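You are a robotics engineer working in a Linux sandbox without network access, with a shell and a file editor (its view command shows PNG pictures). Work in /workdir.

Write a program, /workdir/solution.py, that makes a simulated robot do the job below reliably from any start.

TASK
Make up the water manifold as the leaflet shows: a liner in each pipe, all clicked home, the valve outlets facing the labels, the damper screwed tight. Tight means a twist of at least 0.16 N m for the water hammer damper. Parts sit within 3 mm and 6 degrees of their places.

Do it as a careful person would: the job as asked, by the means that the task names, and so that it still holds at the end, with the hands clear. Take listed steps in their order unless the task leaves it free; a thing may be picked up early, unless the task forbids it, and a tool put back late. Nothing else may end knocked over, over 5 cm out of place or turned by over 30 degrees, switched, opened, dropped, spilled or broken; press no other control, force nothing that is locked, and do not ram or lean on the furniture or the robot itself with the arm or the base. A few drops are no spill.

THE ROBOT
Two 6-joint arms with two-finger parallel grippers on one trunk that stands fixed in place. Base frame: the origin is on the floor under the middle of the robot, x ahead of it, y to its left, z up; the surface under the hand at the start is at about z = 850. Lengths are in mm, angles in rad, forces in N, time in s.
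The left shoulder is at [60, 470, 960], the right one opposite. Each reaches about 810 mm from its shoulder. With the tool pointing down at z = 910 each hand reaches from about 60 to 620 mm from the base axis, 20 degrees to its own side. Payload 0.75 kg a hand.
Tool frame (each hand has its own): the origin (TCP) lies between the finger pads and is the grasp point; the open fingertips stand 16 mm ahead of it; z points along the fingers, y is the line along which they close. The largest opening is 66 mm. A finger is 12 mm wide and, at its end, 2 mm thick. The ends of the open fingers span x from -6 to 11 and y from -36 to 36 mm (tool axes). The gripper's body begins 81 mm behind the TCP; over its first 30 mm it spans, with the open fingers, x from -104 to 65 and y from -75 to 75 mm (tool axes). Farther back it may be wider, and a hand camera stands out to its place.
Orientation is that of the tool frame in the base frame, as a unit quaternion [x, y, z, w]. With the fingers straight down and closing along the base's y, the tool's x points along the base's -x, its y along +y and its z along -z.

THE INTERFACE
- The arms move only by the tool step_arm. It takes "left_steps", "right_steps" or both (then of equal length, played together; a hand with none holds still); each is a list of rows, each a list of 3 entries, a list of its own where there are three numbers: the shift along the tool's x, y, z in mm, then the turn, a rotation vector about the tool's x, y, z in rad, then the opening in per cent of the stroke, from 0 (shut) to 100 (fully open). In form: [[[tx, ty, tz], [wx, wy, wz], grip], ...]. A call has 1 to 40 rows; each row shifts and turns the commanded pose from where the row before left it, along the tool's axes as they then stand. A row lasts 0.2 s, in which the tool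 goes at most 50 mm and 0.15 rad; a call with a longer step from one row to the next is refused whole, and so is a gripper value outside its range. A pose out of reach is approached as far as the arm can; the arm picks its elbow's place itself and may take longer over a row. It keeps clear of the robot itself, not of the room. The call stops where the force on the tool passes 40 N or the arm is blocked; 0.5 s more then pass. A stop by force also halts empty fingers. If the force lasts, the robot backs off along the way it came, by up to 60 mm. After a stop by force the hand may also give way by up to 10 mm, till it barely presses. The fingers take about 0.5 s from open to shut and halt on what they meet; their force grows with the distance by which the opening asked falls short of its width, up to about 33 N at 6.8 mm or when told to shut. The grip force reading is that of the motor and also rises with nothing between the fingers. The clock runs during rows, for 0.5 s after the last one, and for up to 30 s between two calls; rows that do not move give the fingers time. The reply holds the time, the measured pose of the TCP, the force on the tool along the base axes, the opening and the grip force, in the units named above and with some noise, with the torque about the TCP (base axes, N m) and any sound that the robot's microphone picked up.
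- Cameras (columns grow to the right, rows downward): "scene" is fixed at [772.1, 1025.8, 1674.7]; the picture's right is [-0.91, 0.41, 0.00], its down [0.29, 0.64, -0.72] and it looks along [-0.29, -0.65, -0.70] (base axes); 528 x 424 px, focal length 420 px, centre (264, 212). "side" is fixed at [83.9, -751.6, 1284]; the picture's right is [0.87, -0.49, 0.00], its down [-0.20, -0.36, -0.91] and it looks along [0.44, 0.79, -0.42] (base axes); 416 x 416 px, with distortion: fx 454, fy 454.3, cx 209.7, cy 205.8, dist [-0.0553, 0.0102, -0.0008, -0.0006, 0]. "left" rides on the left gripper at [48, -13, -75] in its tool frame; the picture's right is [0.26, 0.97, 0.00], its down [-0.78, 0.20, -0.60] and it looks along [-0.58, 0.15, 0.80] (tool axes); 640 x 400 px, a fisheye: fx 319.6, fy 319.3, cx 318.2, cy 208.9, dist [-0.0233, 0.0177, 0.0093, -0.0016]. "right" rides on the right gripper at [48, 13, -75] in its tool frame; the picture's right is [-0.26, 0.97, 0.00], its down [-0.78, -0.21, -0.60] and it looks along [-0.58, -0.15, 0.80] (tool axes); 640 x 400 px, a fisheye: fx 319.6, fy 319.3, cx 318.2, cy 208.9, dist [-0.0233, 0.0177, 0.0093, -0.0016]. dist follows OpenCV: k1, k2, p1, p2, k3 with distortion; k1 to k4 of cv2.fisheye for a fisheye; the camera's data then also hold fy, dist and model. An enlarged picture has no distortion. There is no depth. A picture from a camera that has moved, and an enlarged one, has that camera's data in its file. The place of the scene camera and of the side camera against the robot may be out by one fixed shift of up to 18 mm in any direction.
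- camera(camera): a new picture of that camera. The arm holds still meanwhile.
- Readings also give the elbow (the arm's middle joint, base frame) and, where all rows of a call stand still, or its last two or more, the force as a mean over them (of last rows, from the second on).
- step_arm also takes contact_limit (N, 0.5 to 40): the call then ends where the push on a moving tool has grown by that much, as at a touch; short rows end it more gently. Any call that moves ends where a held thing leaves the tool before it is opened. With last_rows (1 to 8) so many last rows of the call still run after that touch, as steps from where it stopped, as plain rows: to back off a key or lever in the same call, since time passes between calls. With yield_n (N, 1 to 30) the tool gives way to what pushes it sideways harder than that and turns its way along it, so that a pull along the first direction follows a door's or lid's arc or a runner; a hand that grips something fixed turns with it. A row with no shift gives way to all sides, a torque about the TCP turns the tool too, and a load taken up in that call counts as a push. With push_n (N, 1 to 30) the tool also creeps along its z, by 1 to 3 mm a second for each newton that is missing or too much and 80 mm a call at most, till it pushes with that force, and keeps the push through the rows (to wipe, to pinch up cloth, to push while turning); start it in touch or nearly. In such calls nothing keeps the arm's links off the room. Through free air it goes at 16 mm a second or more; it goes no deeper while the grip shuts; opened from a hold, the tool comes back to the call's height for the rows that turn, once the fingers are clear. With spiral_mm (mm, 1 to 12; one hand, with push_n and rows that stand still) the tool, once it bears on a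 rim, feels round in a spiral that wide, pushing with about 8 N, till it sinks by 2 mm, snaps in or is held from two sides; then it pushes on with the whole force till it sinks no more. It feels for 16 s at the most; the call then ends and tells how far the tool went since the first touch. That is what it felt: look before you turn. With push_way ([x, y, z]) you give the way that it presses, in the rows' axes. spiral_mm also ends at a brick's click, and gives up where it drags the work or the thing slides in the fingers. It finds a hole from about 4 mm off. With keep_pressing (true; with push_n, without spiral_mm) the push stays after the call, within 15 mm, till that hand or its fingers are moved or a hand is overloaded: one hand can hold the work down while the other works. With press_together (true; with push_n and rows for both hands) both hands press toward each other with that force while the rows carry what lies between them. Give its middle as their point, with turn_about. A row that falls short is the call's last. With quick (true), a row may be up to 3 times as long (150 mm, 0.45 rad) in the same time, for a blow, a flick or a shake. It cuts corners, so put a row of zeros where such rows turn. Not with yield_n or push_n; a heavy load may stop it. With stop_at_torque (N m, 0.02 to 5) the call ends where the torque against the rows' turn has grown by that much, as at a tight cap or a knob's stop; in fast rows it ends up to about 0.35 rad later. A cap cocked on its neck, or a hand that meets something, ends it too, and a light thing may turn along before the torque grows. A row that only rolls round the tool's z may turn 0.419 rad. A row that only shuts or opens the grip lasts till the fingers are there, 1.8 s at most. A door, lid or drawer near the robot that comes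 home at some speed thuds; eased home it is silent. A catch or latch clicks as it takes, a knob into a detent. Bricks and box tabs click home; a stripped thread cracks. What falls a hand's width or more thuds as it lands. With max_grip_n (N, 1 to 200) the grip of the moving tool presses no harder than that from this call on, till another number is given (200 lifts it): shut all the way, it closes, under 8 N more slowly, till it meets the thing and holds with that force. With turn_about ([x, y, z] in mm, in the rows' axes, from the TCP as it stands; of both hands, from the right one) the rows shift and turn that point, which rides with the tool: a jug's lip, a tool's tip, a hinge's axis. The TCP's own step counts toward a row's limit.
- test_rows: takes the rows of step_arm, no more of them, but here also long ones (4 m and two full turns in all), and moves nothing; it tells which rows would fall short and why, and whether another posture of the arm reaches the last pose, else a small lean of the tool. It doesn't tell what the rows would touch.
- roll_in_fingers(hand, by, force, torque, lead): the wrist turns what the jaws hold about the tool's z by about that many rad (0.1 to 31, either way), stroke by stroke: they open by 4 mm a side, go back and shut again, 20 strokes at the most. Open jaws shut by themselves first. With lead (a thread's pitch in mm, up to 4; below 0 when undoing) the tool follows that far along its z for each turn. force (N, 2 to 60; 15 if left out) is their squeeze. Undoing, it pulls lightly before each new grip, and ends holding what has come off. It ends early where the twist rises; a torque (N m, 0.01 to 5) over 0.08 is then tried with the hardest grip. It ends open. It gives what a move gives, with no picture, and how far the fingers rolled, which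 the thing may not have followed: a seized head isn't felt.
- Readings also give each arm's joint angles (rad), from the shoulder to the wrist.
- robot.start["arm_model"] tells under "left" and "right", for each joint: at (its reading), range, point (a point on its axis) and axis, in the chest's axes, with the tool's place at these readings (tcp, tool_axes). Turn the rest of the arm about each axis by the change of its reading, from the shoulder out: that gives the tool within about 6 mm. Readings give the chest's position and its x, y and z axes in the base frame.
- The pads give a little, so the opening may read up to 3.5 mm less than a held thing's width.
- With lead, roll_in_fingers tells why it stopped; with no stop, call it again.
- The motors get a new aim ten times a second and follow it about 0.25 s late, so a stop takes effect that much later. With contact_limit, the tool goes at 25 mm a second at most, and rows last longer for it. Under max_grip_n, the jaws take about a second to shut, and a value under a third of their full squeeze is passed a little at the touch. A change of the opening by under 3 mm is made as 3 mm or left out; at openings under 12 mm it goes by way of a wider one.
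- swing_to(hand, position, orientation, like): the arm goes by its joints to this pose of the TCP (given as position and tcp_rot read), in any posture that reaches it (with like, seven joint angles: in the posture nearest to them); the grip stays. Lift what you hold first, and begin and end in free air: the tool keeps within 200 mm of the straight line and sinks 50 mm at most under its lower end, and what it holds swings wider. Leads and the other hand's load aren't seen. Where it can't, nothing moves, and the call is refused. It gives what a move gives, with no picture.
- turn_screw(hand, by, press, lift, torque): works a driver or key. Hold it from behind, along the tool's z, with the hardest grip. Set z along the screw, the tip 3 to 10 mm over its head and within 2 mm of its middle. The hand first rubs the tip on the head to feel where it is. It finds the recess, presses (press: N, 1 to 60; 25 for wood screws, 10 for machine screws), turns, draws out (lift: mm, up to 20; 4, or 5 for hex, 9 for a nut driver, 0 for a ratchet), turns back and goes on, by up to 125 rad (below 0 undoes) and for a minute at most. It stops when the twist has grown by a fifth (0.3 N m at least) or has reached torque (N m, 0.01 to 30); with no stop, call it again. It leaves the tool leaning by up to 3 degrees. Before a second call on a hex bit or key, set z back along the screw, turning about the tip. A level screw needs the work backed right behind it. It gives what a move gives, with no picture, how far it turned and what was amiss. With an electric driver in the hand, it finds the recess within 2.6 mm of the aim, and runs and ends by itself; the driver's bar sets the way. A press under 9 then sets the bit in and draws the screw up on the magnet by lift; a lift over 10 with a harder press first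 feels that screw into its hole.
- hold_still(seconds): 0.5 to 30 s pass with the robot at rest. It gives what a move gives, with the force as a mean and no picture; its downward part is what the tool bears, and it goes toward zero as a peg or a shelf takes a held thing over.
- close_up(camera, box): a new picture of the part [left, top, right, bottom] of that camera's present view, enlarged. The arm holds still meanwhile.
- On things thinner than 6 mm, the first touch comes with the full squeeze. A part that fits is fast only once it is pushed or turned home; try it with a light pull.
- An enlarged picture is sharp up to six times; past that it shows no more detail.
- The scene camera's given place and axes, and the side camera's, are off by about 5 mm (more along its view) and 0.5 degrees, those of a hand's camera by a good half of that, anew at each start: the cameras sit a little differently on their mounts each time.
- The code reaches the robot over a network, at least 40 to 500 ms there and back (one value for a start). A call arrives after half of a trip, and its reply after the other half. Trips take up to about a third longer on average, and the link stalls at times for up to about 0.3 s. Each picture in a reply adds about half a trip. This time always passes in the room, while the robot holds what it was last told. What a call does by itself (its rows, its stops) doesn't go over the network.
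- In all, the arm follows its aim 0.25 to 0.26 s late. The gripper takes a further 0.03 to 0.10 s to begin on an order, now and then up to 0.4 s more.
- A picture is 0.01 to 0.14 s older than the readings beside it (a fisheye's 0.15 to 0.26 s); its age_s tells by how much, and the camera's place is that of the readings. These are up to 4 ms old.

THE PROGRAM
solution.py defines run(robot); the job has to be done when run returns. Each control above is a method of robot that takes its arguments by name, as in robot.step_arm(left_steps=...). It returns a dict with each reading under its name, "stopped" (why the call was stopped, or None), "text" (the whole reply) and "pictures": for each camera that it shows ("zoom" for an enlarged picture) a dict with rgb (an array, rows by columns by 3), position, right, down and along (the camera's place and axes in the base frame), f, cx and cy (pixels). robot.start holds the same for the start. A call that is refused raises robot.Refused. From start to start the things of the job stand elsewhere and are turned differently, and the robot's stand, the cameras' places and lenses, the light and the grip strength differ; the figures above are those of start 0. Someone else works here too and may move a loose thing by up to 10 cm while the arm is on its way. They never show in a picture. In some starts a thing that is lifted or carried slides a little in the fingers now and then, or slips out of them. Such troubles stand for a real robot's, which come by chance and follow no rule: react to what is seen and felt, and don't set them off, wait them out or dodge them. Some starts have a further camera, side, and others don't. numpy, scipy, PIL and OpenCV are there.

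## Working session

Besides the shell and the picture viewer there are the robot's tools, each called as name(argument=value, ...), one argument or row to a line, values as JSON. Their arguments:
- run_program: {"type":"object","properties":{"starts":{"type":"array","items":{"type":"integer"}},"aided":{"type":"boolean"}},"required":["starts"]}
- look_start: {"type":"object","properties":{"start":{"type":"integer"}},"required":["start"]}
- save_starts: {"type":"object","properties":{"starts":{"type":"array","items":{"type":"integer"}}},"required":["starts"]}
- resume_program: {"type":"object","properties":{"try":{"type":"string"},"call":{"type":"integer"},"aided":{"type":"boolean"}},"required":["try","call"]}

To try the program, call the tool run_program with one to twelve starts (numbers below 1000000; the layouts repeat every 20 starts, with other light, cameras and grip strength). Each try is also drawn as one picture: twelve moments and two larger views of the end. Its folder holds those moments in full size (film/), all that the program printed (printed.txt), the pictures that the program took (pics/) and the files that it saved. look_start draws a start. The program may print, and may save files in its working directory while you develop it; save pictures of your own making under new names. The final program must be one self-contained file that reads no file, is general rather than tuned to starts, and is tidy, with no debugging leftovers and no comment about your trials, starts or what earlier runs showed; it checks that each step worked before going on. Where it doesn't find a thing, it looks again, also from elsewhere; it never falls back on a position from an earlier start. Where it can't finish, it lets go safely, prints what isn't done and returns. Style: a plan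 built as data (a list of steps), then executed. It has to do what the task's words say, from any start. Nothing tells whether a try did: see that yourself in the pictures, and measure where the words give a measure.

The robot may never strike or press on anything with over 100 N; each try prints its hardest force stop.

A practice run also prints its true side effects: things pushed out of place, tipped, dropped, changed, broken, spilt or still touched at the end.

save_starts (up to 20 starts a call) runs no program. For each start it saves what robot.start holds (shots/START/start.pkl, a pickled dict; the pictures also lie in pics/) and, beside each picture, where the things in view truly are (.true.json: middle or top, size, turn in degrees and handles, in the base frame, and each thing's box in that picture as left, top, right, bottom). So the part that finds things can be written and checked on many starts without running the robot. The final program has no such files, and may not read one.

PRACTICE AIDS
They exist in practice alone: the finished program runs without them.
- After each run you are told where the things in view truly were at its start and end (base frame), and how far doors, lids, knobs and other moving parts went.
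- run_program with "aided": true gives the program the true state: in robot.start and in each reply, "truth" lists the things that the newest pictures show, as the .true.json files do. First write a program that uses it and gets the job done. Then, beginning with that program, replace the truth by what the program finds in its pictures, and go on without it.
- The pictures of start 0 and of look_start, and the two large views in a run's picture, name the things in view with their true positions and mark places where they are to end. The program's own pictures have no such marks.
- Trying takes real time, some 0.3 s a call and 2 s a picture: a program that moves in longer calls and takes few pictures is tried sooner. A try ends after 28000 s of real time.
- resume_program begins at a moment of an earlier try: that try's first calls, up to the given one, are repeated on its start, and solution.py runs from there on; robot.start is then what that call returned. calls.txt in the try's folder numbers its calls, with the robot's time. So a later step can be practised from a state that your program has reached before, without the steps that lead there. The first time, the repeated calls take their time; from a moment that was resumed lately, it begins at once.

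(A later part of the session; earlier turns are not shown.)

```bash
cd /workdir; cat src/h_workshop.py src/i_survey.py
```

```text
# ---------------------------------------------------------------- the workshop: what is where, and how to move in it

PARKS = {"left": frame(DOWN, (270, 260, 1150)), "right": frame(DOWN, (270, -400, 1150))}
SIGHT = {"left": unit(vec(-0.25, 0.05, 1)), "right": unit(vec(-0.25, -0.05, 1))}    # clear of the fingers, tool axes


class Workshop:
    def __init__(self, robot):
        readings = {k: v for k, v in robot.start.items() if k != "pictures"}
        self.left, self.right = self.arms = [Arm(robot, side, readings) for side in ("left", "right")]
        self.level, self.front = BENCH, NEAREST         # the bench's height and where it begins
        self.fitter = self.left                         # the arm that fits the part that is next
        self.manifold = self.rack = self.leaflet = None
        self.things = []
        self.stacks = {port: [] for port in PORTS}      # what has been put on each port, from the bottom up
        self.lost = []                                  # things that were not found again where they had been
        self.touched = Relief(BENCH + 5)                # where a finger has met something unseen
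        self.clutter = Relief(BENCH)                    # what may stand on the bench besides the known things
        self.clutter.heights[:] = BENCH + 140
        self.clutter.add_slab(np.array([(190, 380), (900, 380), (900, 900), (190, 900)]), BENCH + 270)

    def other(self, arm):
        return self.right if arm is self.left else self.left

    def arm_for(self, spot):
        return self.left if spot[1] > -40 else self.right

    def loose(self, kind):
        return [thing for thing in self.things if thing.kind == kind and thing.place is None and thing.holder is None]

    def move_manifold(self, pose):
        self.manifold = pose
        for thing in itertools.chain(*self.stacks.values()):
            thing.pose = pose @ thing.place

    def add(self, thing):
        """Note a thing that has been found; one that stands in the rack stands on the rack's floor."""
        if self.rack is not None and stands(thing.pose):
            if np.all(np.abs(carry(inverse(self.rack), thing.middle) - RACK.middle)[:2] < (40, 80)):
                thing.pose = shifted(thing.pose, Z * (self.level + RACK.FLOOR - thing.points[:, 2].min()))
        self.things.append(thing)

    def lose(self, thing):
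        """Forget a thing that is no longer where it was."""
        if thing.holder is not None:
            thing.pose, thing.holder.held = thing.holder.pose @ thing.seat, None
        self.lost.append(thing)
        for things in (self.things, *self.stacks.values()):
            if thing in things:
                things.remove(thing)

    def screens(self, but=()):
        """The fixtures and fitted parts, which hide what is behind them."""
        screens = [(block, self.manifold) for block in MANIFOLD.blocks]
        screens += [(LEAFLET, self.leaflet)] if self.leaflet is not None else []
        screens += [(block, self.rack) for block in RACK.blocks if self.rack is not None]
        return [screen for screen in screens if screen[0] not in but] + self.stack_screens(but)

    def stack_screens(self, but=()):
        return [(thing.shape, thing.pose) for thing in itertools.chain(*self.stacks.values()) if thing not in but]

    def relief(self, but=()):
        """What is known to stand on the bench, and the robot's own shoulders."""
        relief = Relief(self.level)
        for shoulder in (arm.chain.points[1] for arm in self.arms):
            relief.add_slab(circle(shoulder, 45), shoulder[2] + 50)
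        for fixture, pose in ((MANIFOLD, self.manifold), (RACK, self.rack), (LEAFLET, self.leaflet)):
            for block in fixture.blocks if pose is not None and fixture not in but else ():
                relief.add_block(block, pose)
        for thing in self.things:
            if thing.holder is None and thing not in but:
                relief.add_points(thing.points)
        return relief

    def airspace(self):
        """What a travelling hand stays above."""
        return self.relief().merged(self.clutter).merged(Relief(self.level + 40))

    def crowding(self, but=()):
        """A function that gives a cost for how near the points of a hand come to things."""
        known = self.relief(but)
        zones = [(known.grown(margin, margin / 2), weight) for margin, weight in ((14, 0.3), (9, 1), (5, 2.5), (2, 12))]
        zones += [(self.clutter.grown(margin, margin / 2), weight) for margin, weight in ((8, 0.5), (2, 1.5))]
        zones += [(self.touched.grown(margin), weight) for margin, weight in ((6, 1), (2, 2), (0, 4))]
        return lambda points: sum(weight * math.log1p(zone.hits(points)) / 2 for zone, weight in zones)

    # -- moving

    def route(self, arm, goal, relief):
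        """Waypoints up and across to a place over the goal, and from there down to it."""
        body = np.vstack([hand_points(arm.opening), hand_points(arm.grip * STROKE / 100), *arm.load_points()])
        up, down = arm.ladder(arm.joints, 252), arm.ladder(goal, 252)
        for margin in (24, 12, 4):
            grown = relief.grown(margin)
            free = [[i for i, joints in enumerate(rungs) if grown.gap(arm.points_at(joints, body)) > margin] for rungs in (up, down)]
            for first, last in sorted(itertools.product(*free), key=sum):
                across = np.linspace(up[first], down[last], 3 + int(np.abs(up[first] - down[last]).max() / 0.04))
                if all(grown.gap(arm.points_at(joints, body)) > margin - 3 for joints in across[1:-1]):
                    return up[1:first + 1] + [down[last]], down[:last][::-1]
        raise Trouble(f"no free way for the {arm.side} hand")

    def travel(self, arm, goal, relief=None):
        """Take the arm to these joint angles through free air."""
        if goal is None:
            raise Trouble(f"the {arm.side} hand does not reach that far")
        for waypoints in self.route(arm, goal, relief or self.airspace()):
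            arm.follow(waypoints, 45.0 if arm.held is None else 32.0)

    def park(self, arm):
        self.travel(arm, arm.reach(PARKS[arm.side]))

    def make_room(self, arm):
        """Move the other arm out of this one's way."""
        other = self.other(arm)
        if (other.pose[1, 3] - PARKS[other.side][1, 3]) * np.sign(PARKS[other.side][1, 3]) < -30:
            self.park(other)

    def viewpoints(self, arm, target, distance, leans, rolls, asides=(0,)):
        """Joint angles, clear of everything, from which the camera sees the target past the fingers."""
        relief, found = self.airspace().grown(16), []
        body = np.vstack([hand_points(STROKE), *arm.load_points()])
        outward = turn(Z * heading(target - arm.chain.points[1]))
        for lean, aside, roll in itertools.product(leans, asides, rolls):
            rotation = outward @ turn(X * aside * DEG) @ turn(-Y * lean * DEG) @ turn(Z * roll * DEG) @ DOWN
            joints = arm.reach(frame(rotation, target - rotation @ (SIGHT[arm.side] * distance + arm.mount[:3, 3])))
            if joints is not None and relief.gap(arm.points_at(joints, body)) > 20:
                found.append(joints)
        return found

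    def face(self, arm, target, distance, dislike=lambda sight: angle(sight, -Z), asides=(0,)):
        """Bring the camera to about that distance from the target, along the line of sight that is least disliked."""
        def cost(joints):
            return dislike(arm.chain.pose(joints)[:3, :3] @ SIGHT[arm.side]) + 0.25 * np.abs(joints - arm.joints).max()

        self.make_room(arm)
        for stretch in (1, 1.25, 1.6):
            choices = self.viewpoints(arm, target, distance * stretch, range(-14, 60, 12), (0, -35, 35, -70, 70), asides)
            if choices:
                return self.travel(arm, min(choices, key=cost))
        raise Trouble("no place to look from")


# ---------------------------------------------------------------- getting to know the bench

SURE = 0.56     # a thing of lower quality may be something else that resembles the part


def spot_manifold(shop):
    """Look from above till the manifold is found: the picture and the fit."""
    spots = [] if shop.manifold is None else [shop.manifold[:2, 3] + (0, 40)]
    for spot in spots + [(340, 180), (340, 60), (340, 300), (460, 180), (340, -120)]:
        spot = vec(*spot, BENCH)
        shop.face(shop.left, spot, 360)
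        view = shop.left.picture(circle(spot, 170))
        if shop.left.wood is None:
            shop.left.wood = wood_tone([view])
        fit = find_manifold(view)
        note("spot", view, fit)
        if fit.support > 0.5 and fit.count > 250:
            return view, fit
    raise Trouble("the manifold was not found")


def on_bench(pose, level):
    return frame(turn(Z * heading(pose[:3, 0])), np.r_[pose[:2, 3], level])


def calibrate(shop):
    """Find the manifold, and from it how both arms' readings err."""
    view, fit = spot_manifold(shop)
    calibration = Calibration(shop.arms, on_bench(fit.pose, BENCH))
    calibration.add(view, fit)
    for arm, count in ((shop.right, 7), (shop.left, 9)):
        shop.make_room(arm)
        sight_manifold(shop, arm, calibration, count)
    shop.manifold, shop.level = calibration.manifold, calibration.manifold[2, 3]


def sight_manifold(shop, arm, calibration, count):
    """Look at the manifold from postures that differ as much as they can."""
    choices = []
    for along, distance in itertools.product((-50, 50), (250, 330) if arm is shop.left else (260, 340, 420)):
        target = carry(calibration.manifold, (-20, along, 45))
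        choices += [(joints, along) for joints in shop.viewpoints(
            arm, target, distance, (-15, 5, 25, 45), (0, -50, 50, -100, 100), (0, -25, 25))]
    if not choices:
        raise Trouble(f"the {arm.side} hand cannot come near the manifold")
    weights, chosen = vec(2, 1.5, 1.5, 1, 1.5, 0.7), [min(choices, key=lambda c: norm(c[0] - arm.joints))]
    while len(chosen) < count:
        chosen.append(max(choices, key=lambda c: min(norm((c[0] - other[0]) * weights) for other in chosen)))
    seen = 0
    while chosen:
        joints, along = chosen.pop(int(np.argmin([np.abs(c[0] - arm.joints).max() for c in chosen])))
        shop.travel(arm, joints)
        corners = carry(calibration.manifold, [(x, along + y, z) for x, z in ((-55, 18), (12, 75)) for y in (-95, 95)])
        view = arm.picture(corners, 5 if seen else 25)
        reach, slack = (40, 4) if seen == 0 else (20, 3) if seen < 3 else (10, 2)
        fit = fit_part(view, MANIFOLD, calibration.manifold, spread(slack * 0.8, reach * 0.6), reach, slack, tries=reach // 2)
        fit = fit_edges([view], MANIFOLD, fit.pose, spread(3, 10))
        note("sight", view, fit)
        if fit.support > 0.6 and fit.count > 150:
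            calibration.add(view, fit)
            seen += 1
    if seen < 4:
        raise Trouble(f"the {arm.side} camera did not see the manifold well enough")


def scan(shop, spot, distance=380, radius=125, **options):
    """A picture of the bench around the spot, or None where no camera can be brought to see it."""
    arm = shop.arm_for(spot)
    arm.aim_opening(STROKE)
    try:
        shop.face(arm, spot, distance, **options)
    except Trouble:
        return None
    view = arm.picture(circle(spot, radius))
    view.screens = shop.screens(but=[RACK.liner_step])
    note("tile", view, spot)
    return view


def bench_rows(shop):
    return np.arange(shop.manifold[1, 3] + 330, -500, -120)


def survey(shop, wanted):
    """Look the bench over for the leaflet's stand, the wanted parts (kind: count) and what else is in the way."""
    tiles, wide_views = [], []
    for arm in shop.arms:
        rows, views = [y for y in bench_rows(shop) if shop.arm_for((0, y)) is arm], []
        for column, x in enumerate((280, 400, 520)):
            for y in rows[::(-1) ** column]:
                views.append(scan(shop, vec(x, y, shop.level + 8)))
                if column < 2 and y > shop.manifold[1, 3] + 150:
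                    wide_views.append(arm.picture())
        views = [view for view in views if view is not None]
        arm.wood = wood_tone(views)
        tiles += views
    shop.front = find_front(tiles, shop.level) or shop.manifold[0, 3] + MANIFOLD.board.low[0]
    note("front", shop.front)
    corners = np.mgrid[190:420:6, 200:480:6, 0:1].reshape(3, -1).T + (0, shop.manifold[1, 3], shop.level)
    leaflet = find_leaflet(wide_views, corners)
    note("leaflet", leaflet, leaflet.pose[:3, 3], wide_views[0])
    if leaflet.support > 0.45:
        shop.leaflet = on_bench(leaflet.pose, shop.level)
    for view in tiles:
        view.screens = shop.screens()
    things, singles = agreed([s for view in tiles for s in sight_parts(view, wanted, shop.level)], shop.things)
    rack = find_rack(tiles, [thing.pose[:3, 3] for thing in things if "pipe" in thing.kind and stands(thing.pose)])
    note("rack", rack, rack.pose[:3, 3] if rack.count else None)
    if rack.support > 0.5:
        shop.rack = on_bench(rack.pose, shop.level)
    for thing in things:
        shop.add(thing)
    for kind, count in wanted.items():
        for sighting in sorted((s for s in singles if s.kind == kind), key=lambda s: -s.quality)[:count + 3]:
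            qualities = sorted([thing.quality for thing in shop.loose(kind)] + [0.0] * count)
            if sighting.quality > qualities[-count] + 0.12:
                confirm(shop, sighting)
        for thing in sorted(shop.loose(kind), key=lambda thing: -thing.quality)[count:]:
            shop.things.remove(thing)
    note("things", *[f"{t.kind} {t.quality:.2f} {t.middle.round()} {angle(t.pose[:3, 2], Z) / DEG:.0f};" for t in shop.things])
    map_clutter(shop, tiles)


def map_clutter(shop, tiles):
    """Replace the guess of what else stands on the bench by what the pictures show."""
    clutter = low_relief(tiles, shop.level)
    clutter.heights[shop.relief().grown(7).heights > shop.level + 1] = shop.level
    last = shop.manifold[1, 3] + (400 if shop.leaflet is not None else 290)
    clutter.add_slab(np.array([(-100, -570), (650, -570), (650, last), (-100, last)]), shop.level + 120, outside=True)
    if shop.leaflet is None:
        clutter.add_slab(np.array([(190, last), (900, last), (900, 900), (190, 900)]), shop.level + 270)
    shop.clutter = clutter


def confirm(shop, sighting):
    """Look at something that resembles a part from other sides and note it if the views agree; whether it surely is one."""
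    if not shop.front < sighting.middle[0] < 660 or any(sighting.belongs_to(thing) for thing in shop.things):
        return False
    sightings, sights = [sighting], [unit(sighting.middle - sighting.view.eye)]

    def dislike(sight):
        return angle(sight, -Z) + sum(3 * max(0, 20 * DEG - angle(sight, other)) for other in sights)

    for _ in range(2):
        view = scan(shop, sighting.middle, 300, 45 + sighting.shape.length / 2, dislike=dislike, asides=(0, -18, 18))
        if view is None:
            return False
        sights.append(unit(sighting.middle - view.eye))
        sightings += sight_parts(view, [sighting.kind], shop.level)
        things, _ = agreed(sightings, shop.things)
        note("confirm", sighting.kind, sighting.middle, [s.quality for s in sightings], [t.middle for t in things])
        if things:
            things[0].quality -= 0.1 * sum(lost.quality < SURE and norm(lost.middle - things[0].middle) < 40 for lost in shop.lost)
            shop.add(things[0])
            return things[0].quality >= SURE
    return False


def search(shop, kind):
    """Look for a part of that kind, outward from where one was last seen."""
    places = [shop.manifold[:3, 3]] + [thing.middle for thing in shop.lost if thing.kind == kind and thing.quality >= SURE]
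    centre = np.r_[places[-1][:2], shop.level + 8]
    centre[0] = max(centre[0], shop.front + 60)
    grid = [vec(x, y, centre[2]) for x in np.arange(shop.front + 60, 640, 115) for y in bench_rows(shop)]
    tried = []
    for spot in [centre] + sorted(grid, key=lambda spot: norm(spot - centre)):
        view = scan(shop, spot)
        sightings = [] if view is None else sight_parts(view, [kind], shop.level)
        sightings = [s for s in sightings if s.quality > 0.34 and not any(s.belongs_to(thing) for thing in shop.things)]
        for sighting in sorted(sightings, key=lambda s: -s.quality)[:2]:
            if all(norm(sighting.middle - middle) > 15 or sighting.quality > quality + 0.1 for middle, quality in tried):
                tried.append((sighting.middle, sighting.quality))
                if confirm(shop, sighting):
                    return


def candidates(shop, kind):
    """The loose parts of that kind; a doubtful one only where a search brings no better."""
    if not any(thing.quality >= SURE for thing in shop.loose(kind)):
        search(shop, kind)
    if not shop.loose(kind):
        raise Lost(f"no {kind} was found")
    least = min(SURE, max(thing.quality for thing in shop.loose(kind)))
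    return [thing for thing in shop.loose(kind) if thing.quality >= least]
```

```bash
cd /workdir; cat src/g_finding.py
```

```text
# ---------------------------------------------------------------- finding things in pictures

MANIFOLD, RACK, LEAFLET = Manifold(), Rack(), Leaflet()
NEAREST = 190.0     # nothing stands nearer to the robot than this


def wood_tone(views):
    """The tone of the bench's wood: the commonest warm colour among the brighter pixels."""
    tones = np.vstack([view.tones(2)[::5, ::5].reshape(-1, 3) for view in views])
    tones = tones[tones[:, 0] > np.percentile(tones[:, 0], 45)]
    tone = np.median(tones, axis=0)
    for width in (0.4, 0.25, 0.15):
        tone = np.median(tones[np.linalg.norm((tones - tone)[:, 1:], axis=1) < width], axis=0)
    return tone


def patches(mask, least):
    """The pixels (column, row) of each connected patch of at least that many."""
    count, labels, stats, _ = cv2.connectedComponentsWithStats(mask.astype(np.uint8))
    return [np.argwhere(labels == i)[:, ::-1] for i in range(1, count) if stats[i, cv2.CC_STAT_AREA] >= least]


def colour_mask(view, material):
    """Where the picture has the hue of a strongly coloured material."""
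    hue, expected = (view.tones(1) - view.arm.wood)[..., 1:], MATERIALS[material][0][1:]
    along = hue @ unit(expected)
    return (along > 0.4 * norm(expected)) & (along > 0.9 * np.linalg.norm(hue, axis=-1))


def closed(image, size):
    """The image with its dark gaps of under that many pixels filled."""
    size = 2 * int(size / 2) + 1
    return cv2.morphologyEx(image.astype(np.float32), cv2.MORPH_CLOSE, cv2.getStructuringElement(cv2.MORPH_ELLIPSE, (size, size)))


def find_manifold(view):
    """The best fit of the manifold to any blue and green patch that lie as its first two labels do."""
    level = BENCH + LABEL_AT[2]
    scale = view.scale_at(view.on_level(view.size / 2, level))
    blues, greens = ([view.on_level(patch, level).mean(0)
                      for patch in patches(closed(colour_mask(view, colour), 14 * scale), 100 * scale ** 2)]
                     for colour in ("blue", "green"))
    best = Fit(None)
    for blue, green in itertools.product(blues, greens):
        if abs(norm(blue - green) - PORT_PITCH) < 18:
            rotation = turn(Z * (heading(blue - green) - math.pi / 2))
            pose = frame(rotation, (blue + green) / 2 - rotation @ (LABEL_AT + Y * 1.5 * PORT_PITCH))
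            for stretch in (-10, 0, 10):
                fit = fit_edges([view], MANIFOLD, shifted(pose, unit(view.eye - green) * stretch), spread(3, 15), 0, 4)
                best = fit if fit.support * fit.count > best.support * best.count else best
    return best


# The ways in which a part may rest: (tilt of its axis from upright, turn about its axis) in degrees.
RESTS = {"damper": [(90, 0), (0, 0)], "short pipe": [(90, 0)], "long pipe": [(90, 0)],
         "pipe stub": [(90, 0), (0, 0)], "liner": [(0, 0), (86, 0), (180, 0)], "stop end": [(90, 0), (0, 0), (180, 0)],
         "valve": [(90, 86), (90, -86), (0, 0), (90, 180)],
         **{f"{colour} wheel": [(0, 0), (180, 0), (90, 0), (52, 0)] for colour in ("blue", "green", "yellow")}}
LOOKS = ["white", "grey", "steel", "mirror", "dark", "brass", "red", "blue", "green", "yellow"]


def likeness_maps(view, scale):
    """For each of LOOKS, how much each pixel resembles that material."""
    light, hue, wood = view.tones(1)[..., 0], view.tones(1)[..., 1:], view.arm.wood[1:]
    dark = np.clip((cv2.blur(light, (int(16 * scale),) * 2) - light) / 0.4, 0, 1)
    vivid = np.linalg.norm(hue, axis=-1)
    neutral = np.clip(1.8 - 2.2 * (hue @ wood) / (wood @ wood), 0, 1) * np.clip(2 - vivid / 0.35, 0, 1)
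    maps = {"white": neutral * (1 - dark), "grey": neutral, "steel": neutral, "mirror": neutral, "dark": dark * (0.4 + 0.6 * neutral)}
    for name in LOOKS[len(maps):]:
        expected = MATERIALS[name][0][1:] + WOOD_HUE
        match = np.clip((hue @ unit(expected) / (vivid + 1e-6) - 0.8) / 0.13, 0, 1)
        maps[name] = match * np.clip((hue - wood) @ unit(expected - wood) / norm(expected - wood) * 3 - 0.5, 0, 1)
    return np.array([maps[name] for name in LOOKS], np.float32)


def probes(shape, pose, eye):
    """Points at which to read likeness maps, which map for each, and weights that add up to 1 for a match."""
    points, normals, names = shape.skin
    eye = carry(inverse(pose), eye)
    sight = unit(eye - points)
    facing = (normals * sight).sum(1)
    mirrors_bench = np.isin(names, ("steel", "mirror")) & ((2 * facing[:, None] * normals - sight) @ pose[2, :3] < 0.25)
    front = np.flatnonzero((facing > 0.4) & ~mirrors_bench)
    front = front[::1 + len(front) // 250]
    front = front[~shape.hides(points[front] + 0.1 * normals[front], eye)]
    rows = []
    for name in np.unique(names[front]):
        some = front[names[front] == name]
        share = facing[some].sum() ** 0.6
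        some = some[np.linspace(0, len(some) - 1, min(len(some), 6 + 30 * len(some) // len(front))).astype(int)]
        rows += [(*point, LOOKS.index(name), share / len(some)) for point in points[some]]
    rows = np.reshape(rows, (-1, 5))
    rows[:, 4] /= rows[:, 4].sum()
    around = circle(np.zeros(3), 1, 12) @ turn_onto(Z, unit(eye - shape.middle)).T
    hull = points[::5][np.argmax(points[::5] @ around.T, axis=0)] + 3 * around
    sides = np.linalg.norm(np.diff(hull, axis=0, append=hull[:1]), axis=1)
    along = np.cumsum(sides) - sides
    border = np.array([np.interp(np.arange(24) * sides.sum() / 24, along, column, period=sides.sum()) for column in hull.T]).T
    own = LOOKS.index("grey" if shape.colour == "white" else shape.colour)
    rows = np.vstack([rows, np.c_[border, np.tile((own, -1 / 24), (24, 1))]])
    return carry(pose, rows[:, :3]), rows[:, 3].astype(int), rows[:, 4]


def likeness(view, maps, probe, shifts):
    """How well the picture's colours match the probes under each shift."""
    points, looks, weights = probe
    pixels = np.clip(np.rint(view.project(points + np.asarray(shifts)[:, None])), 0, view.size - 1).astype(int)
    return maps[looks, pixels[..., 1], pixels[..., 0]] @ weights


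def resting(shape, tilt, spin, yaw, spot):
    """The pose of a shape that rests with its middle over the spot."""
    rotation = turn(Z * yaw * DEG) @ turn(Y * tilt * DEG) @ turn(Z * spin * DEG)
    lowest = (shape.skin[0] @ rotation[2]).min()
    return frame(rotation, spot - np.r_[(rotation @ shape.middle)[:2], lowest])


def showing(kind, pose):
    """The shape of a part as far as it can be counted on to show: a standing pipe's foot is in a hole."""
    return SHAPES[kind].above(24) if "pipe" in kind and pose[2, 2] > 0.9 else SHAPES[kind]


@dataclass(eq=False)
class Sighting:
    kind: str
    pose: np.ndarray
    view: View
    colour: float
    support: float = 0.0

    def __post_init__(self):
        self.shape = showing(self.kind, self.pose)
        self.height = self.middle[2]

    @property
    def quality(self):
        return self.colour * self.support

    @property
    def middle(self):
        return carry(self.pose, self.shape.middle)

    def lifted(self, lift):
        """Where its middle is if it rests that much higher than the bench."""
        ray = self.middle - self.view.eye
        return self.view.eye + ray * (self.height + lift - self.view.eye[2]) / ray[2]

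    def belongs_to(self, thing):
        """Whether that thing takes up much of this sighting's place in the picture."""
        if norm(cross(thing.middle - self.view.eye, unit(self.middle - self.view.eye))) > 130:
            return False
        back, eye = inverse(thing.pose), self.view.eye
        beyond = eye + 2 * (carry(self.pose, self.shape.skin[0][::23]) - eye)
        return thing.shape.hides(carry(back, beyond), carry(back, eye)).mean() > 0.3


@dataclass(eq=False)
class Thing:
    kind: str
    pose: np.ndarray
    quality: float = 1.0
    holder: object = None       # the arm that has it
    seat: np.ndarray = None     # its pose in that arm's tool frame
    place: np.ndarray = None    # its pose on the manifold once it has been put there
    fast: bool = False          # it was heard to snap or felt to be tight, or needs neither
    failures: int = 0           # with the present grip, or at its present spot
    tried: list = field(default_factory=list)       # turns of the hand that these failures came with

    @property
    def shape(self):
        return SHAPES[self.kind]

    @property
    def middle(self):
        return carry(self.pose, self.shape.middle)

    @property
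    def points(self):
        return carry(self.pose, self.shape.skin[0])

    def start_afresh(self):
        self.failures, self.tried = 0, []

    def tried_before(self, rotation):
        return sum(np.trace(rotation.T @ other) > 2.97 for other in self.tried)


def colour_matches(view, maps, scale, kind, level):
    """Resting poses at which the picture has the colours of that kind of part, best first."""
    shape, found = SHAPES[kind], []
    stride, size = max(1, round(scale * shape.radius / 4.5)), int(scale * shape.radius) + 1
    own, wide = (cv2.blur(maps[LOOKS.index(shape.colour)], (k * size, k * size)) for k in (1, 5))
    pixels = np.argwhere(((own > 0.3) & (own > wide + 0.12))[::stride, ::stride])[:, ::-1] * stride
    for tilt, spin in RESTS[kind] if len(pixels) else ():
        rest = resting(shape, tilt, spin, 0, Z * level)
        shown = showing(kind, rest)
        height = carry(rest, shown.middle)[2]
        spots = view.on_level(pixels, height)
        spots = spots[view.sees(spots) & (spots[:, 0] > NEAREST)] - Z * (height - level)
        turned = tilt % 180 or kind == "valve"
        squares = np.floor(spots[:, :2] / (200 if turned else 40))
        for square in np.unique(squares, axis=0):
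            some = spots[(squares == square).all(1)]
            for yaw in range(0, 360, 15 if shape.length > 40 else 20) if turned else [0]:
                pose = resting(shape, tilt, spin, yaw, some.mean(0))
                scores = likeness(view, maps, probes(shown, pose, view.eye), some - some.mean(0))
                found += [(scores[i], shifted(pose, some[i] - some.mean(0)))
                          for i in np.argsort(-scores)[:25] if scores[i] > 0.45]
    kept = []
    for score, pose in sorted(found, key=lambda match: -match[0]):
        near = [k for k in kept if norm(carry(k.pose, shape.middle) - carry(pose, shape.middle)) < 2.5 * shape.radius]
        if all(np.trace(k.pose[:3, :3].T @ pose[:3, :3]) < 2.3 and k.colour < score + 0.15 for k in near):
            kept.append(Sighting(kind, pose, view, score))
    return kept[:12]


def bore_matches(view, kind, level):
    """Upright poses of a pipe whose open top lies on a round dark patch of the bore's size."""
    top = level + SHAPES[kind].length
    scale, light = view.scale_at(view.on_level(view.size / 2, top)), view.tones(1)[..., 0]
    for patch in patches(closed(light, 14 * scale) - light > 0.5, 40 * scale ** 2):
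        spots = view.on_level(patch, top)
        widths = 4 * np.sqrt(np.abs(np.linalg.eigvalsh(np.cov(spots[:, :2].T))))
        if np.all(np.abs(widths - 11.6) < 2.2) and view.sees(spots.mean(0)[None])[0]:
            yield Sighting(kind, frame(None, spots.mean(0) - Z * SHAPES[kind].length), view, 0.9)


def refined(sighting):
    """The sighting with its pose fitted to the picture's edges."""
    prior = spread((1, 1, 8), (5, 5, 3), frame(sighting.pose[:3, :3].T, sighting.shape.middle))
    fit = fit_part(sighting.view, sighting.shape, sighting.pose, prior, 3, tries=6 * (sighting.kind == "damper"))
    sighting.pose, sighting.support = fit.pose, fit.support
    return sighting


def sight_parts(view, kinds, level):
    """What looks like a part of these kinds in the picture, by colours and then by edges."""
    scale = view.scale_at(view.on_level(view.size / 2, level))
    maps, sightings = likeness_maps(view, scale), []
    for kind in kinds:
        for sighting in map(refined, colour_matches(view, maps, scale, kind, level)):
            points, _, weights = probe = probes(sighting.shape, sighting.pose, view.eye)
            sighting.colour = likeness(view, maps, probe, [np.zeros(3)])[0]
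            if sighting.quality > 0.28 and view.sees(points[weights > 0]).mean() > 0.8:
                sightings.append(sighting)
        if SHAPES[kind].colour == "grey":       # upright, a grey pipe takes on the colour of the wood around it
            sightings += [s for s in map(refined, bore_matches(view, kind, level)) if s.support > 0.55]
    return sightings


def agreed(sightings, known):
    """The things that pictures from two directions agree on, and the sightings that nothing accounts for."""
    pairs = []
    for a, b in itertools.combinations(sorted(sightings, key=lambda s: -s.quality), 2):
        if a.kind != b.kind or norm(a.middle - b.middle) > 25 or abs(a.pose[2, 2] - b.pose[2, 2]) > 0.2:
            continue
        if angle(a.middle - a.view.eye, b.middle - b.view.eye) < 7 * DEG or a.pose[:3, 2] @ b.pose[:3, 2] < 0.85:
            continue
        lifts = (RACK.FLOOR,) if a.shape.sunk > 0 else (0, RACK.FLOOR, MANIFOLD.board.high[2])
        lift = min(lifts, key=lambda h: norm(a.lifted(h) - b.lifted(h)) + 0.2 * h)
        if norm(a.lifted(lift) - b.lifted(lift)) < (4.5 if a.view.arm is b.view.arm else 7):
            pose = shifted(a.pose, (a.lifted(lift) + b.lifted(lift)) / 2 - a.middle)
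            pairs.append((a, b, Thing(a.kind, pose, (a.quality + b.quality) / 2)))
    things = []
    for a, b, thing in sorted(pairs, key=lambda pair: -pair[2].quality):
        if thing.quality > 0.38 and not any(s.belongs_to(other) for s in (a, b) for other in known + things):
            things.append(thing)
    return things, [s for s in sightings if not any(s.belongs_to(other) for other in known + things)]


def low_relief(views, level):
    """Low things on the bench, from the height at which the pictures' patterns agree best."""
    relief = Relief(level)
    shape, heights, agreement = relief.heights.shape, np.arange(0, 61, 4.0), []
    patterns, corners = [], np.float32([(0, 0), (1, 0), (1, 1), (0, 1)])
    for view in views:
        scale, light = view.scale_at(view.on_level(view.size / 2, level)), view.tones(1)[..., 0]
        band = cv2.GaussianBlur(light, (0, 0), 1.2 * scale) - cv2.GaussianBlur(light, (0, 0), 4 * scale)
        band /= np.sqrt(cv2.GaussianBlur(band ** 2, (0, 0), 5 * scale) + 0.008 ** 2)
        pattern = np.dstack([band, band ** 2, np.ones_like(band)]) * view.past_fingers()[..., None]
        patterns.append(cv2.resize(pattern, (256, 256), interpolation=cv2.INTER_AREA))
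    for height in heights:
        total = np.zeros(shape + (3,), np.float32)
        for view, pattern in zip(views, patterns):
            cells = (view.on_level(corners * view.size - 0.5, level + height)[:, :2] - Relief.CORNER) / Relief.CELL
            onto = cv2.getPerspectiveTransform(corners * 256 - 0.5, cells[:, ::-1].astype(np.float32))
            total += cv2.warpPerspective(pattern, onto, shape[::-1])
        summed, squared, count = np.moveaxis(total, 2, 0)
        shared, most = (cv2.GaussianBlur(part * (count > 1.9), (0, 0), 2) for part in (summed ** 2 - squared, (count - 1) * squared))
        agreement.append((shared / (most + 0.3)).astype(np.float16))
    agreement = np.array(agreement)
    best = agreement.max(0)
    raised = (best > 0.6) & (best > agreement[:2].max(0) + 0.2)
    for patch in patches(cv2.morphologyEx(raised.astype(np.uint8), cv2.MORPH_OPEN, np.ones((2, 2))), 24):
        cells = tuple(patch.T[::-1])
        relief.heights[cells] += heights[agreement[(..., *cells)].argmax(0)]
    return relief


def find_front(views, level):
    """How far ahead the bench begins: the farthest line across the pictures at which they all become lighter."""
    ahead, steps = np.arange(NEAREST - 20, NEAREST + 200, 2), []
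    for view in views:
        across = view.on_level(view.size / 2, level)[1] + np.arange(-100, 101, 10)
        points = np.stack(np.meshgrid(ahead, across, level, indexing="ij"), -1)[:, :, 0]
        before, after = (view.read(view.project(points + X * side), 2)[..., 0] for side in (-5, 5))
        seen = view.sees(points.reshape(-1, 3)).reshape(after.shape)
        steps.append(np.where(seen, np.minimum(after - before, 0.3), np.nan))
    steps = np.nanmedian(np.hstack(steps + [np.zeros((len(ahead), 20))]), axis=1)
    return float(ahead[steps >= 0.5 * steps.max()].max()) if steps.max() > 0.06 else None


def find_rack(views, feet):
    """The best fit of the rack under any two standing pipes that are a hole apart."""
    fits = [Fit(None)]
    for (first, second), hole in itertools.product(itertools.permutations(feet, 2), RACK.HOLES[:-1]):
        if abs(norm(second - first) - norm(RACK.HOLES[1] - RACK.HOLES[0])) < 7:
            rotation = turn(Z * (heading(second - first) - math.pi / 2))
            pose = frame(rotation, first - Z * RACK.FLOOR - rotation @ hole)
            view = min(views, key=lambda view: norm(view.project(carry(pose, RACK.middle)) - view.size / 2))
            fits.append(fit_edges([view], RACK, pose, spread((0.5, 0.5, 3), (3, 3, 1)), 5, 3))
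    return best_fit(fits) if len(fits) > 1 else fits[0]


def find_leaflet(views, corners):
    """The best fit of the leaflet's stand with its corner near any of the given ones."""
    points, _, outwards, _ = (part[::4] for part in LEAFLET.edges(None))
    whites, guesses = [], []
    for view in views:
        light = view.tones(1)[..., 0]
        white = likeness_maps(view, 1)[LOOKS.index("grey")] * (light > np.percentile(light, 92) - 0.7)
        whites.append(np.pad(np.where(view.past_fingers(), white, np.nan), 1, constant_values=np.nan))
    for yaw in np.arange(-30, 31, 3) * DEG:
        scores = 0
        for view, white in zip(views, whites):
            inner, outer = (np.clip(np.rint(view.project(corners[:, None] + (points + side * outwards) @ turn(Z * yaw).T)) + 1,
                                    0, view.size + 1).astype(int) for side in (-7, 7))
            scores += np.nansum(white[inner[..., 1], inner[..., 0]] - white[outer[..., 1], outer[..., 0]], axis=1)
        guesses.append((scores.max(), frame(turn(Z * yaw), corners[scores.argmax()])))
    fits = [fit_edges(views, LEAFLET, pose, spread((0.3, 0.3, 4), (8, 8, 1)), 0, 6)
            for _, pose in sorted(guesses, key=lambda guess: -guess[0])[:4]]
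    return max(fits, key=lambda fit: fit.support)
```

```bash
cd /workdir; cat src/e_arm.py; sed -n '/^@dataclass(eq=False)/,$p' src/b_view.py
```

```text
# ---------------------------------------------------------------- one arm

STROKE = 66.0
STILL = np.zeros(6)
TOUCH = 13.0        # a push that grows by this much is a touch, not the joints' friction
STIFFNESS = vec(43, 265, 227, 10, 37, 10) * 1000    # of the soft joints, N mm a radian


class Arm:
    """An arm with its camera. Poses are true ones: the readings corrected by the calibration."""

    def __init__(self, robot, side, readings):
        self.robot, self.side, self.readings = robot, side, readings
        self.chain = Chain(robot.start, side)
        self.handed = -np.sign(self.chain.axes[5] @ self.chain.tool[:3, 2])     # the last joint's sense, counterclockwise
        self.offsets = np.zeros(6)      # true joint angles less the read ones
        self.twist = np.zeros(6)        # true seat of the camera against the told one
        self.lens = robot.start["pictures"][side]
        self.seat = inverse(self.told) @ View(self.lens).told
        self.grip = 100.0               # the opening asked for, in per cent
        self.wood = None                # tone of the bench in this camera
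        self.held = None
        self.held_width = 0.0
        self.snaps = 0                  # heard so far while this arm moved
        self.fell_short = False         # its last call asked for a pose out of reach

    def read(self, name):
        return self.readings[f"{self.side}_{name}"]

    def call(self, control, **arguments):
        try:
            reply = getattr(self.robot, control)(**arguments)
        except self.robot.Refused as refusal:
            raise Trouble(f"the {self.side} arm refused: {refusal}") from refusal
        self.readings.update({k: v for k, v in reply.items() if k != "pictures"})
        self.snaps += any(line.startswith("heard") and "snap" in line for line in reply["text"].splitlines())
        self.fell_short = "out of reach" in reply["text"]
        return reply

    @property
    def told(self):
        return frame(Rotation.from_quat(self.read("tcp_rot")).as_matrix(), self.read("position"))

    @property
    def told_joints(self):
        return np.array(self.read("joint angles"))[Chain.JOINTS]

    @property
    def joints(self):
        return self.told_joints + self.offsets

    @property
    def wound(self):
        """How far the last joint stands counterclockwise of its middle, seen along the fingers."""
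        return self.handed * self.joints[5]

    @property
    def pose(self):
        return self.correction(self.told_joints) @ self.told

    @property
    def opening(self):
        return self.read("opening")

    @property
    def push(self):
        """The upward force on the tool, the joints' friction included."""
        return self.read("contact_force")[2]

    @property
    def mount(self):
        return self.seat @ from_twist(self.twist)

    def still_holds(self):
        return self.opening > 0.55 * self.held_width

    def load_points(self):
        return [] if self.held is None else [carry(self.held.seat, self.held.shape.skin[0][::7])]

    def points_at(self, joints, body):
        """Where the body's points (tool axes) and the forearm would be at these joint angles."""
        pose, _, points = self.chain.links(joints)
        forearm = np.linspace(points[2], points[4], 12)[:, None] + 40 * np.array([X, -X, Y, -Y, -Z])
        return np.vstack([carry(pose, body), forearm.reshape(-1, 3)])

    def correction(self, told_joints):
        return self.chain.pose(told_joints + self.offsets) @ inverse(self.chain.pose(told_joints))

    def reach(self, goal):
        """Joint angles for the goal with the elbow up and the wrist bent, clear of the joints' ends, or None."""
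        joints = self.chain.guess(goal)
        if joints is None or not self.comfortable(joints):
            return None
        return joints

    def comfortable(self, joints):
        inside = np.all((joints > self.chain.low + 0.12) & (joints < self.chain.high - 0.12))
        return bool(inside and joints[2] > 0.42 and joints[4] > 0.22)

    def strain(self, joints):
        """A cost for postures in which the arm is stretched or its wrist is far from the middle of its range."""
        return (0.25 * abs(joints[4] - 1.2) + 0.1 * abs(joints[3]) + 0.05 * abs(joints[5]) + max(0, abs(joints[5]) - 2.6)
                + 1.5 * max(0, 0.85 - joints[2]) + max(0, 0.5 - joints[4]))

    def ladder(self, joints, height):
        """Joint angles straight up from the given ones, 18 mm apart; at the end of its reach the hand leans out."""
        pose, rungs, lean = self.chain.pose(joints), [joints], 0.0
        across = unit(cross(pose[:3, 3] - self.chain.points[1], Z))
        while len(rungs) * 18 < height + 18 and lean < 45 * DEG:
            goal = frame(turn(across * lean) @ pose[:3, :3], pose[:3, 3] + Z * min(18 * len(rungs), height))
            higher = self.chain.solve(goal, rungs[-1])
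            if higher is None or higher[2] < min(0.42, joints[2]):
                lean += 3 * DEG
            elif higher[4] < 0.1:
                break
            else:
                rungs.append(higher)
        return rungs

    # -- pictures

    def lens_view(self, tool=None):
        """The wide view's geometry with the tool at the given pose."""
        view = View(self.lens, (self.pose if tool is None else tool) @ self.mount)
        view.hand = (view.pose @ inverse(self.mount), self.opening)
        return view

    def place_view(self, view):
        view.pose = self.correction(view.joints) @ view.told @ from_twist(self.twist)
        view.hand = (view.pose @ inverse(self.mount), view.opening)
        return view

    def picture(self, points=None, border=0.0):
        """A wide picture, or an enlarged one of the given points and border mm around them."""
        if points is None:
            picture = self.call("camera", camera=self.side)["pictures"][self.side]
        else:
            lens = self.lens_view()
            pixels = lens.project(points)
            border = max(border * lens.scale_at(np.mean(points, 0)), 24 - np.ptp(pixels, axis=0).max() / 2)
            low = np.clip(pixels.min(0) - border, 0, lens.size - 40)
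            high = np.clip(pixels.max(0) + border, low + 40, lens.size)
            picture = self.call("close_up", camera=self.side, box=[int(v) for v in (*low, *high)])["pictures"]["zoom"]
        view = View(picture)
        view.arm, view.joints, view.opening = self, self.told_joints, self.opening
        return self.place_view(view)

    # -- motion

    def play(self, rows, **options):
        """Send rows (twists of the tool); the reply of the last call made."""
        steps = []
        for row in rows:
            count = 1 + int(max(norm(row[3:]) / 49, norm(row[:3]) / (0.149 if row[[0, 1, 3, 4, 5]].any() else 0.4)))
            steps += [[(row[3:] / count).tolist(), (row[:3] / count).tolist(), self.grip]] * count
        for first in range(0, len(steps), 40):
            reply = self.call("step_arm", **{f"{self.side}_steps": steps[first:first + 40]}, **options)
            if reply["stopped"]:
                break
        return reply

    def rows_through(self, waypoints, speed):
        """Rows that take the arm by its joints through the waypoints, starting and ending gently."""
        here, joints = self.told, self.told_joints
        error = here @ inverse(self.chain.pose(joints))
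        path = [joints] + [w - self.offsets for w in waypoints]
        dense = np.vstack([np.linspace(a, b, 2 + int(np.abs(b - a).max() / 0.02))[:-1] for a, b in zip(path, path[1:])] + [path[-1]])
        poses = [error @ self.chain.pose(q) for q in dense]
        steps = np.array([to_twist(inverse(a) @ b) for a, b in zip(poses, poses[1:])])
        effort = np.maximum(np.linalg.norm(steps[:, 3:], axis=1) / speed, np.linalg.norm(steps[:, :3], axis=1) / 0.135)
        along = np.r_[0, np.cumsum(effort + 1e-9)]
        count = math.ceil(along[-1] + (1 if along[-1] > 1 else 0))
        shares = np.r_[0.5, np.ones(count - 2), 0.5] if count > 2 else np.ones(count)
        marks = np.cumsum(shares) / shares.sum() * along[-1]
        stops = [here] + [error @ self.chain.pose([np.interp(m, along, column) for column in dense.T]) for m in marks]
        return [to_twist(inverse(a) @ b) for a, b in zip(stops, stops[1:])]

    def follow(self, waypoints, speed):
        """Go through what should be free air."""
        if waypoints and self.play(self.rows_through(waypoints, speed) + [STILL])["stopped"]:
            raise Trouble(f"the {self.side} hand was stopped on its way")

    def line_to(self, goal):
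        """Waypoints along the straight line to the goal."""
        start, joints, waypoints = self.pose, self.joints, []
        for share in np.linspace(0, 1, 2 + int(norm(goal[:3, 3] - start[:3, 3]) / 12))[1:]:
            joints = self.chain.solve(blend(start, goal, share), joints)
            if joints is None:
                raise Trouble(f"the {self.side} hand does not reach that far")
            waypoints.append(joints)
        return waypoints

    def glide(self, goal, speed=25.0):
        self.follow(self.line_to(goal), speed)

    def rise(self, height, speed=20.0):
        self.follow(self.ladder(self.joints, height)[1:], speed)

    def miss(self, goal):
        return to_twist(inverse(self.pose) @ goal)

    def settle(self, goal, tolerance=1.0, tries=4):
        """Make up for what the soft joints fall short of the goal, without bearing down on anything.

        Gives the least distance, along the fingers, by which the hand stood back from the goal meanwhile.
        """
        aim, least = goal, self.miss(goal)[5]
        for _ in range(tries):
            row = self.miss(aim)
            if self.push > 9:
                aim = shifted(aim, Z * max(0, self.pose[2, 3] + 0.5 - aim[2, 3]))
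                row = np.r_[0, 0, 0, self.pose[2, :3] * (self.push - 4) / 2]
            elif norm(row[3:]) < tolerance and norm(row[:3]) < 0.8 * DEG:
                break
            if self.play([row / max(1, norm(row[3:]) / 10)])["stopped"]:
                raise Trouble(f"the {self.side} hand was stopped")
            least = min(least, self.miss(goal)[5])
        return least

    def approach(self, goal):
        """Go to the goal slowly enough to stop at a touch; whether it was reached."""
        for limit in TOUCH + vec(0, 3, 6):
            if not self.play(self.rows_through(self.line_to(goal), 8) + [STILL], contact_limit=limit)["stopped"]:
                break
            note("touch", self.miss(goal)[3:], self.read("contact_force"), self.read("torque"))
        for _ in range(3):
            if self.settle(goal, tries=7) > 3.5 or self.miss(goal)[5] < 3.5:
                break
        if self.fell_short and norm(self.miss(goal)[3:]) > 3.5:
            raise Trouble(f"the {self.side} hand does not reach that far")
        return self.miss(goal)[5] < 3.5

    def give(self, point, force):
        """The row by which the joints give way to that force at the point: it adds the force without leaning aside."""
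        pose, axes, points = self.chain.links(self.joints)
        return to_twist(inverse(pose) @ self.chain.pose(self.joints + cross(axes, point - points) @ force / STIFFNESS))

    def relax(self, tip, force=-1.0):
        """Press down with the tip (tool axes) by no more than about that force."""
        if self.push > force + 4:
            self.play([self.give(carry(self.pose, tip), Z * (self.push - force))])

    def aim_opening(self, width):
        self.grip = float(np.clip(100 * width / STROKE, 0, 100))

    def set_opening(self, width):
        self.aim_opening(width)
        self.play([STILL])
@dataclass(eq=False)
class Fit:
    pose: np.ndarray
    support: float = 0.0    # share of the expected edges that were found
    count: float = 0.0      # edge samples in view; foreshortened ones count less
    information: np.ndarray = field(default_factory=lambda: np.zeros((6, 6)))
    doubt: float = 0.0      # for how far it lies from where it was expected


def best_fit(fits):
    """The fit that explains most: edges that were found count for it, missing ones against it."""
    most = max(fit.count for fit in fits) + 1e-9
    return max(fits, key=lambda fit: (fit.support - 0.35) * fit.count / most - fit.doubt)


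def spread(turns, shifts, about=np.eye(4)):
    """Inverse covariance of a twist from its spreads (degrees, mm) about and along the axes of the given frame."""
    weights = 1 / np.r_[np.broadcast_to(turns, 3) * DEG, np.broadcast_to(shifts, 3)] ** 2
    basis = adjoint(inverse(about))
    return basis.T @ np.diag(weights) @ basis


def reading_step(pixels):
    return 2 ** int(np.clip(round(math.log2(max(pixels, 1))), 0, 4))


def fit_edges(views, shape, pose, prior, reach=0.0, slack=1.5, anchor=None):
    """Move the shape from the given pose till its edges lie on the pictures' edges.

    prior is the inverse covariance of a twist about the anchor pose, in the shape's frame. The shape is first
    sought up to reach mm sideways in the first view; after that its edges may be slack mm off.
    """
    anchor = pose if anchor is None else anchor
    scales = [view.scale_at(carry(pose, shape.middle)) for view in views]
    if reach:
        outline = Outline(views[0], shape, pose)
        if len(outline.points) < 10:
            return Fit(pose)
        shift = outline.best_shift(reach * scales[0], reading_step(max(reach / 9, slack / 2) * scales[0]))
        jacobian = np.r_[outline.jacobian(vec(1, 0)), outline.jacobian(vec(0, 1))]
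        goal = np.repeat(shift, len(outline.points))
        weight = 100 / len(goal)
        pose = pose @ from_twist(np.linalg.solve(weight * jacobian.T @ jacobian + prior, weight * jacobian.T @ goal))
    result = Fit(pose)
    for level in list(np.geomspace(slack, 0.25, math.ceil(math.log2(slack / 0.25)) + 1)) + [0.2]:
        terms = []
        for view, scale in zip(views, scales):
            outline, width = Outline(view, shape, pose), max(level * scale, 0.9)
            if len(outline.points) >= 6:
                place, weight = outline.edges_near(2.5 * width + 1, reading_step(width / 1.5))
                terms.append((outline.jacobian(outline.normals) / width, place / width, weight, outline.lengths))
        if not terms:
            return Fit(pose)
        jacobian, place, weight, lengths = (np.concatenate(part) for part in zip(*terms))
        gone, step = to_twist(inverse(anchor) @ pose), np.zeros(6)
        for _ in range(5):
            pull = weight * np.exp(-0.5 * (place - (jacobian @ step)[:, None]) ** 2)
            total = pull.sum(1)
            trust = lengths * total / (total + 0.15) * np.minimum(total, 1) / 2
            goal = (pull * place).sum(1) / (total + 1e-9)
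            information = jacobian.T @ (jacobian * trust[:, None])
            step = np.linalg.solve(information + prior, jacobian.T @ (trust * goal) - prior @ gone)
        pose = pose @ from_twist(step)
        found = (np.minimum(2.5 * weight, 1) * np.exp(-0.5 * ((place - (jacobian @ step)[:, None]) / 1.4) ** 2)).max(1)
        gone = to_twist(inverse(anchor) @ pose)
        result = Fit(pose, float(np.average(found, weights=lengths)), float(lengths.sum()), information, 0.004 * gone @ prior @ gone)
    return result


def fit_part(view, shape, pose, prior, reach=0.0, slack=1.5, tries=0, doubt=0.0):
    """The best fit_edges from the pose, from any turn of a part's corners about its axis, and from scattered tries."""
    scatter = np.random.default_rng(0).standard_normal((tries, 6)) @ np.linalg.cholesky(np.linalg.inv(prior)).T
    fits, spins = [], []

    def try_from(start, spun, reach):
        fits.append(fit_edges([view], shape, start @ spun, adjoint(spun).T @ prior @ adjoint(spun), reach, slack, pose @ spun))
        spins.append(spun)

    for twist, spin in zip([np.zeros(6)] * len(shape.spins) + list(scatter), itertools.cycle(shape.spins)):
        try_from(pose @ from_twist(twist), frame(turn(Z * spin)), reach)
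    for twist in 0.4 * scatter[:tries * 2 // 3]:
        best = fits.index(best_fit(fits))
        try_from(fits[best].pose @ inverse(spins[best]) @ from_twist(twist), spins[best], 0)
    return replace(best_fit(fits), doubt=best_fit(fits).doubt + doubt)
```

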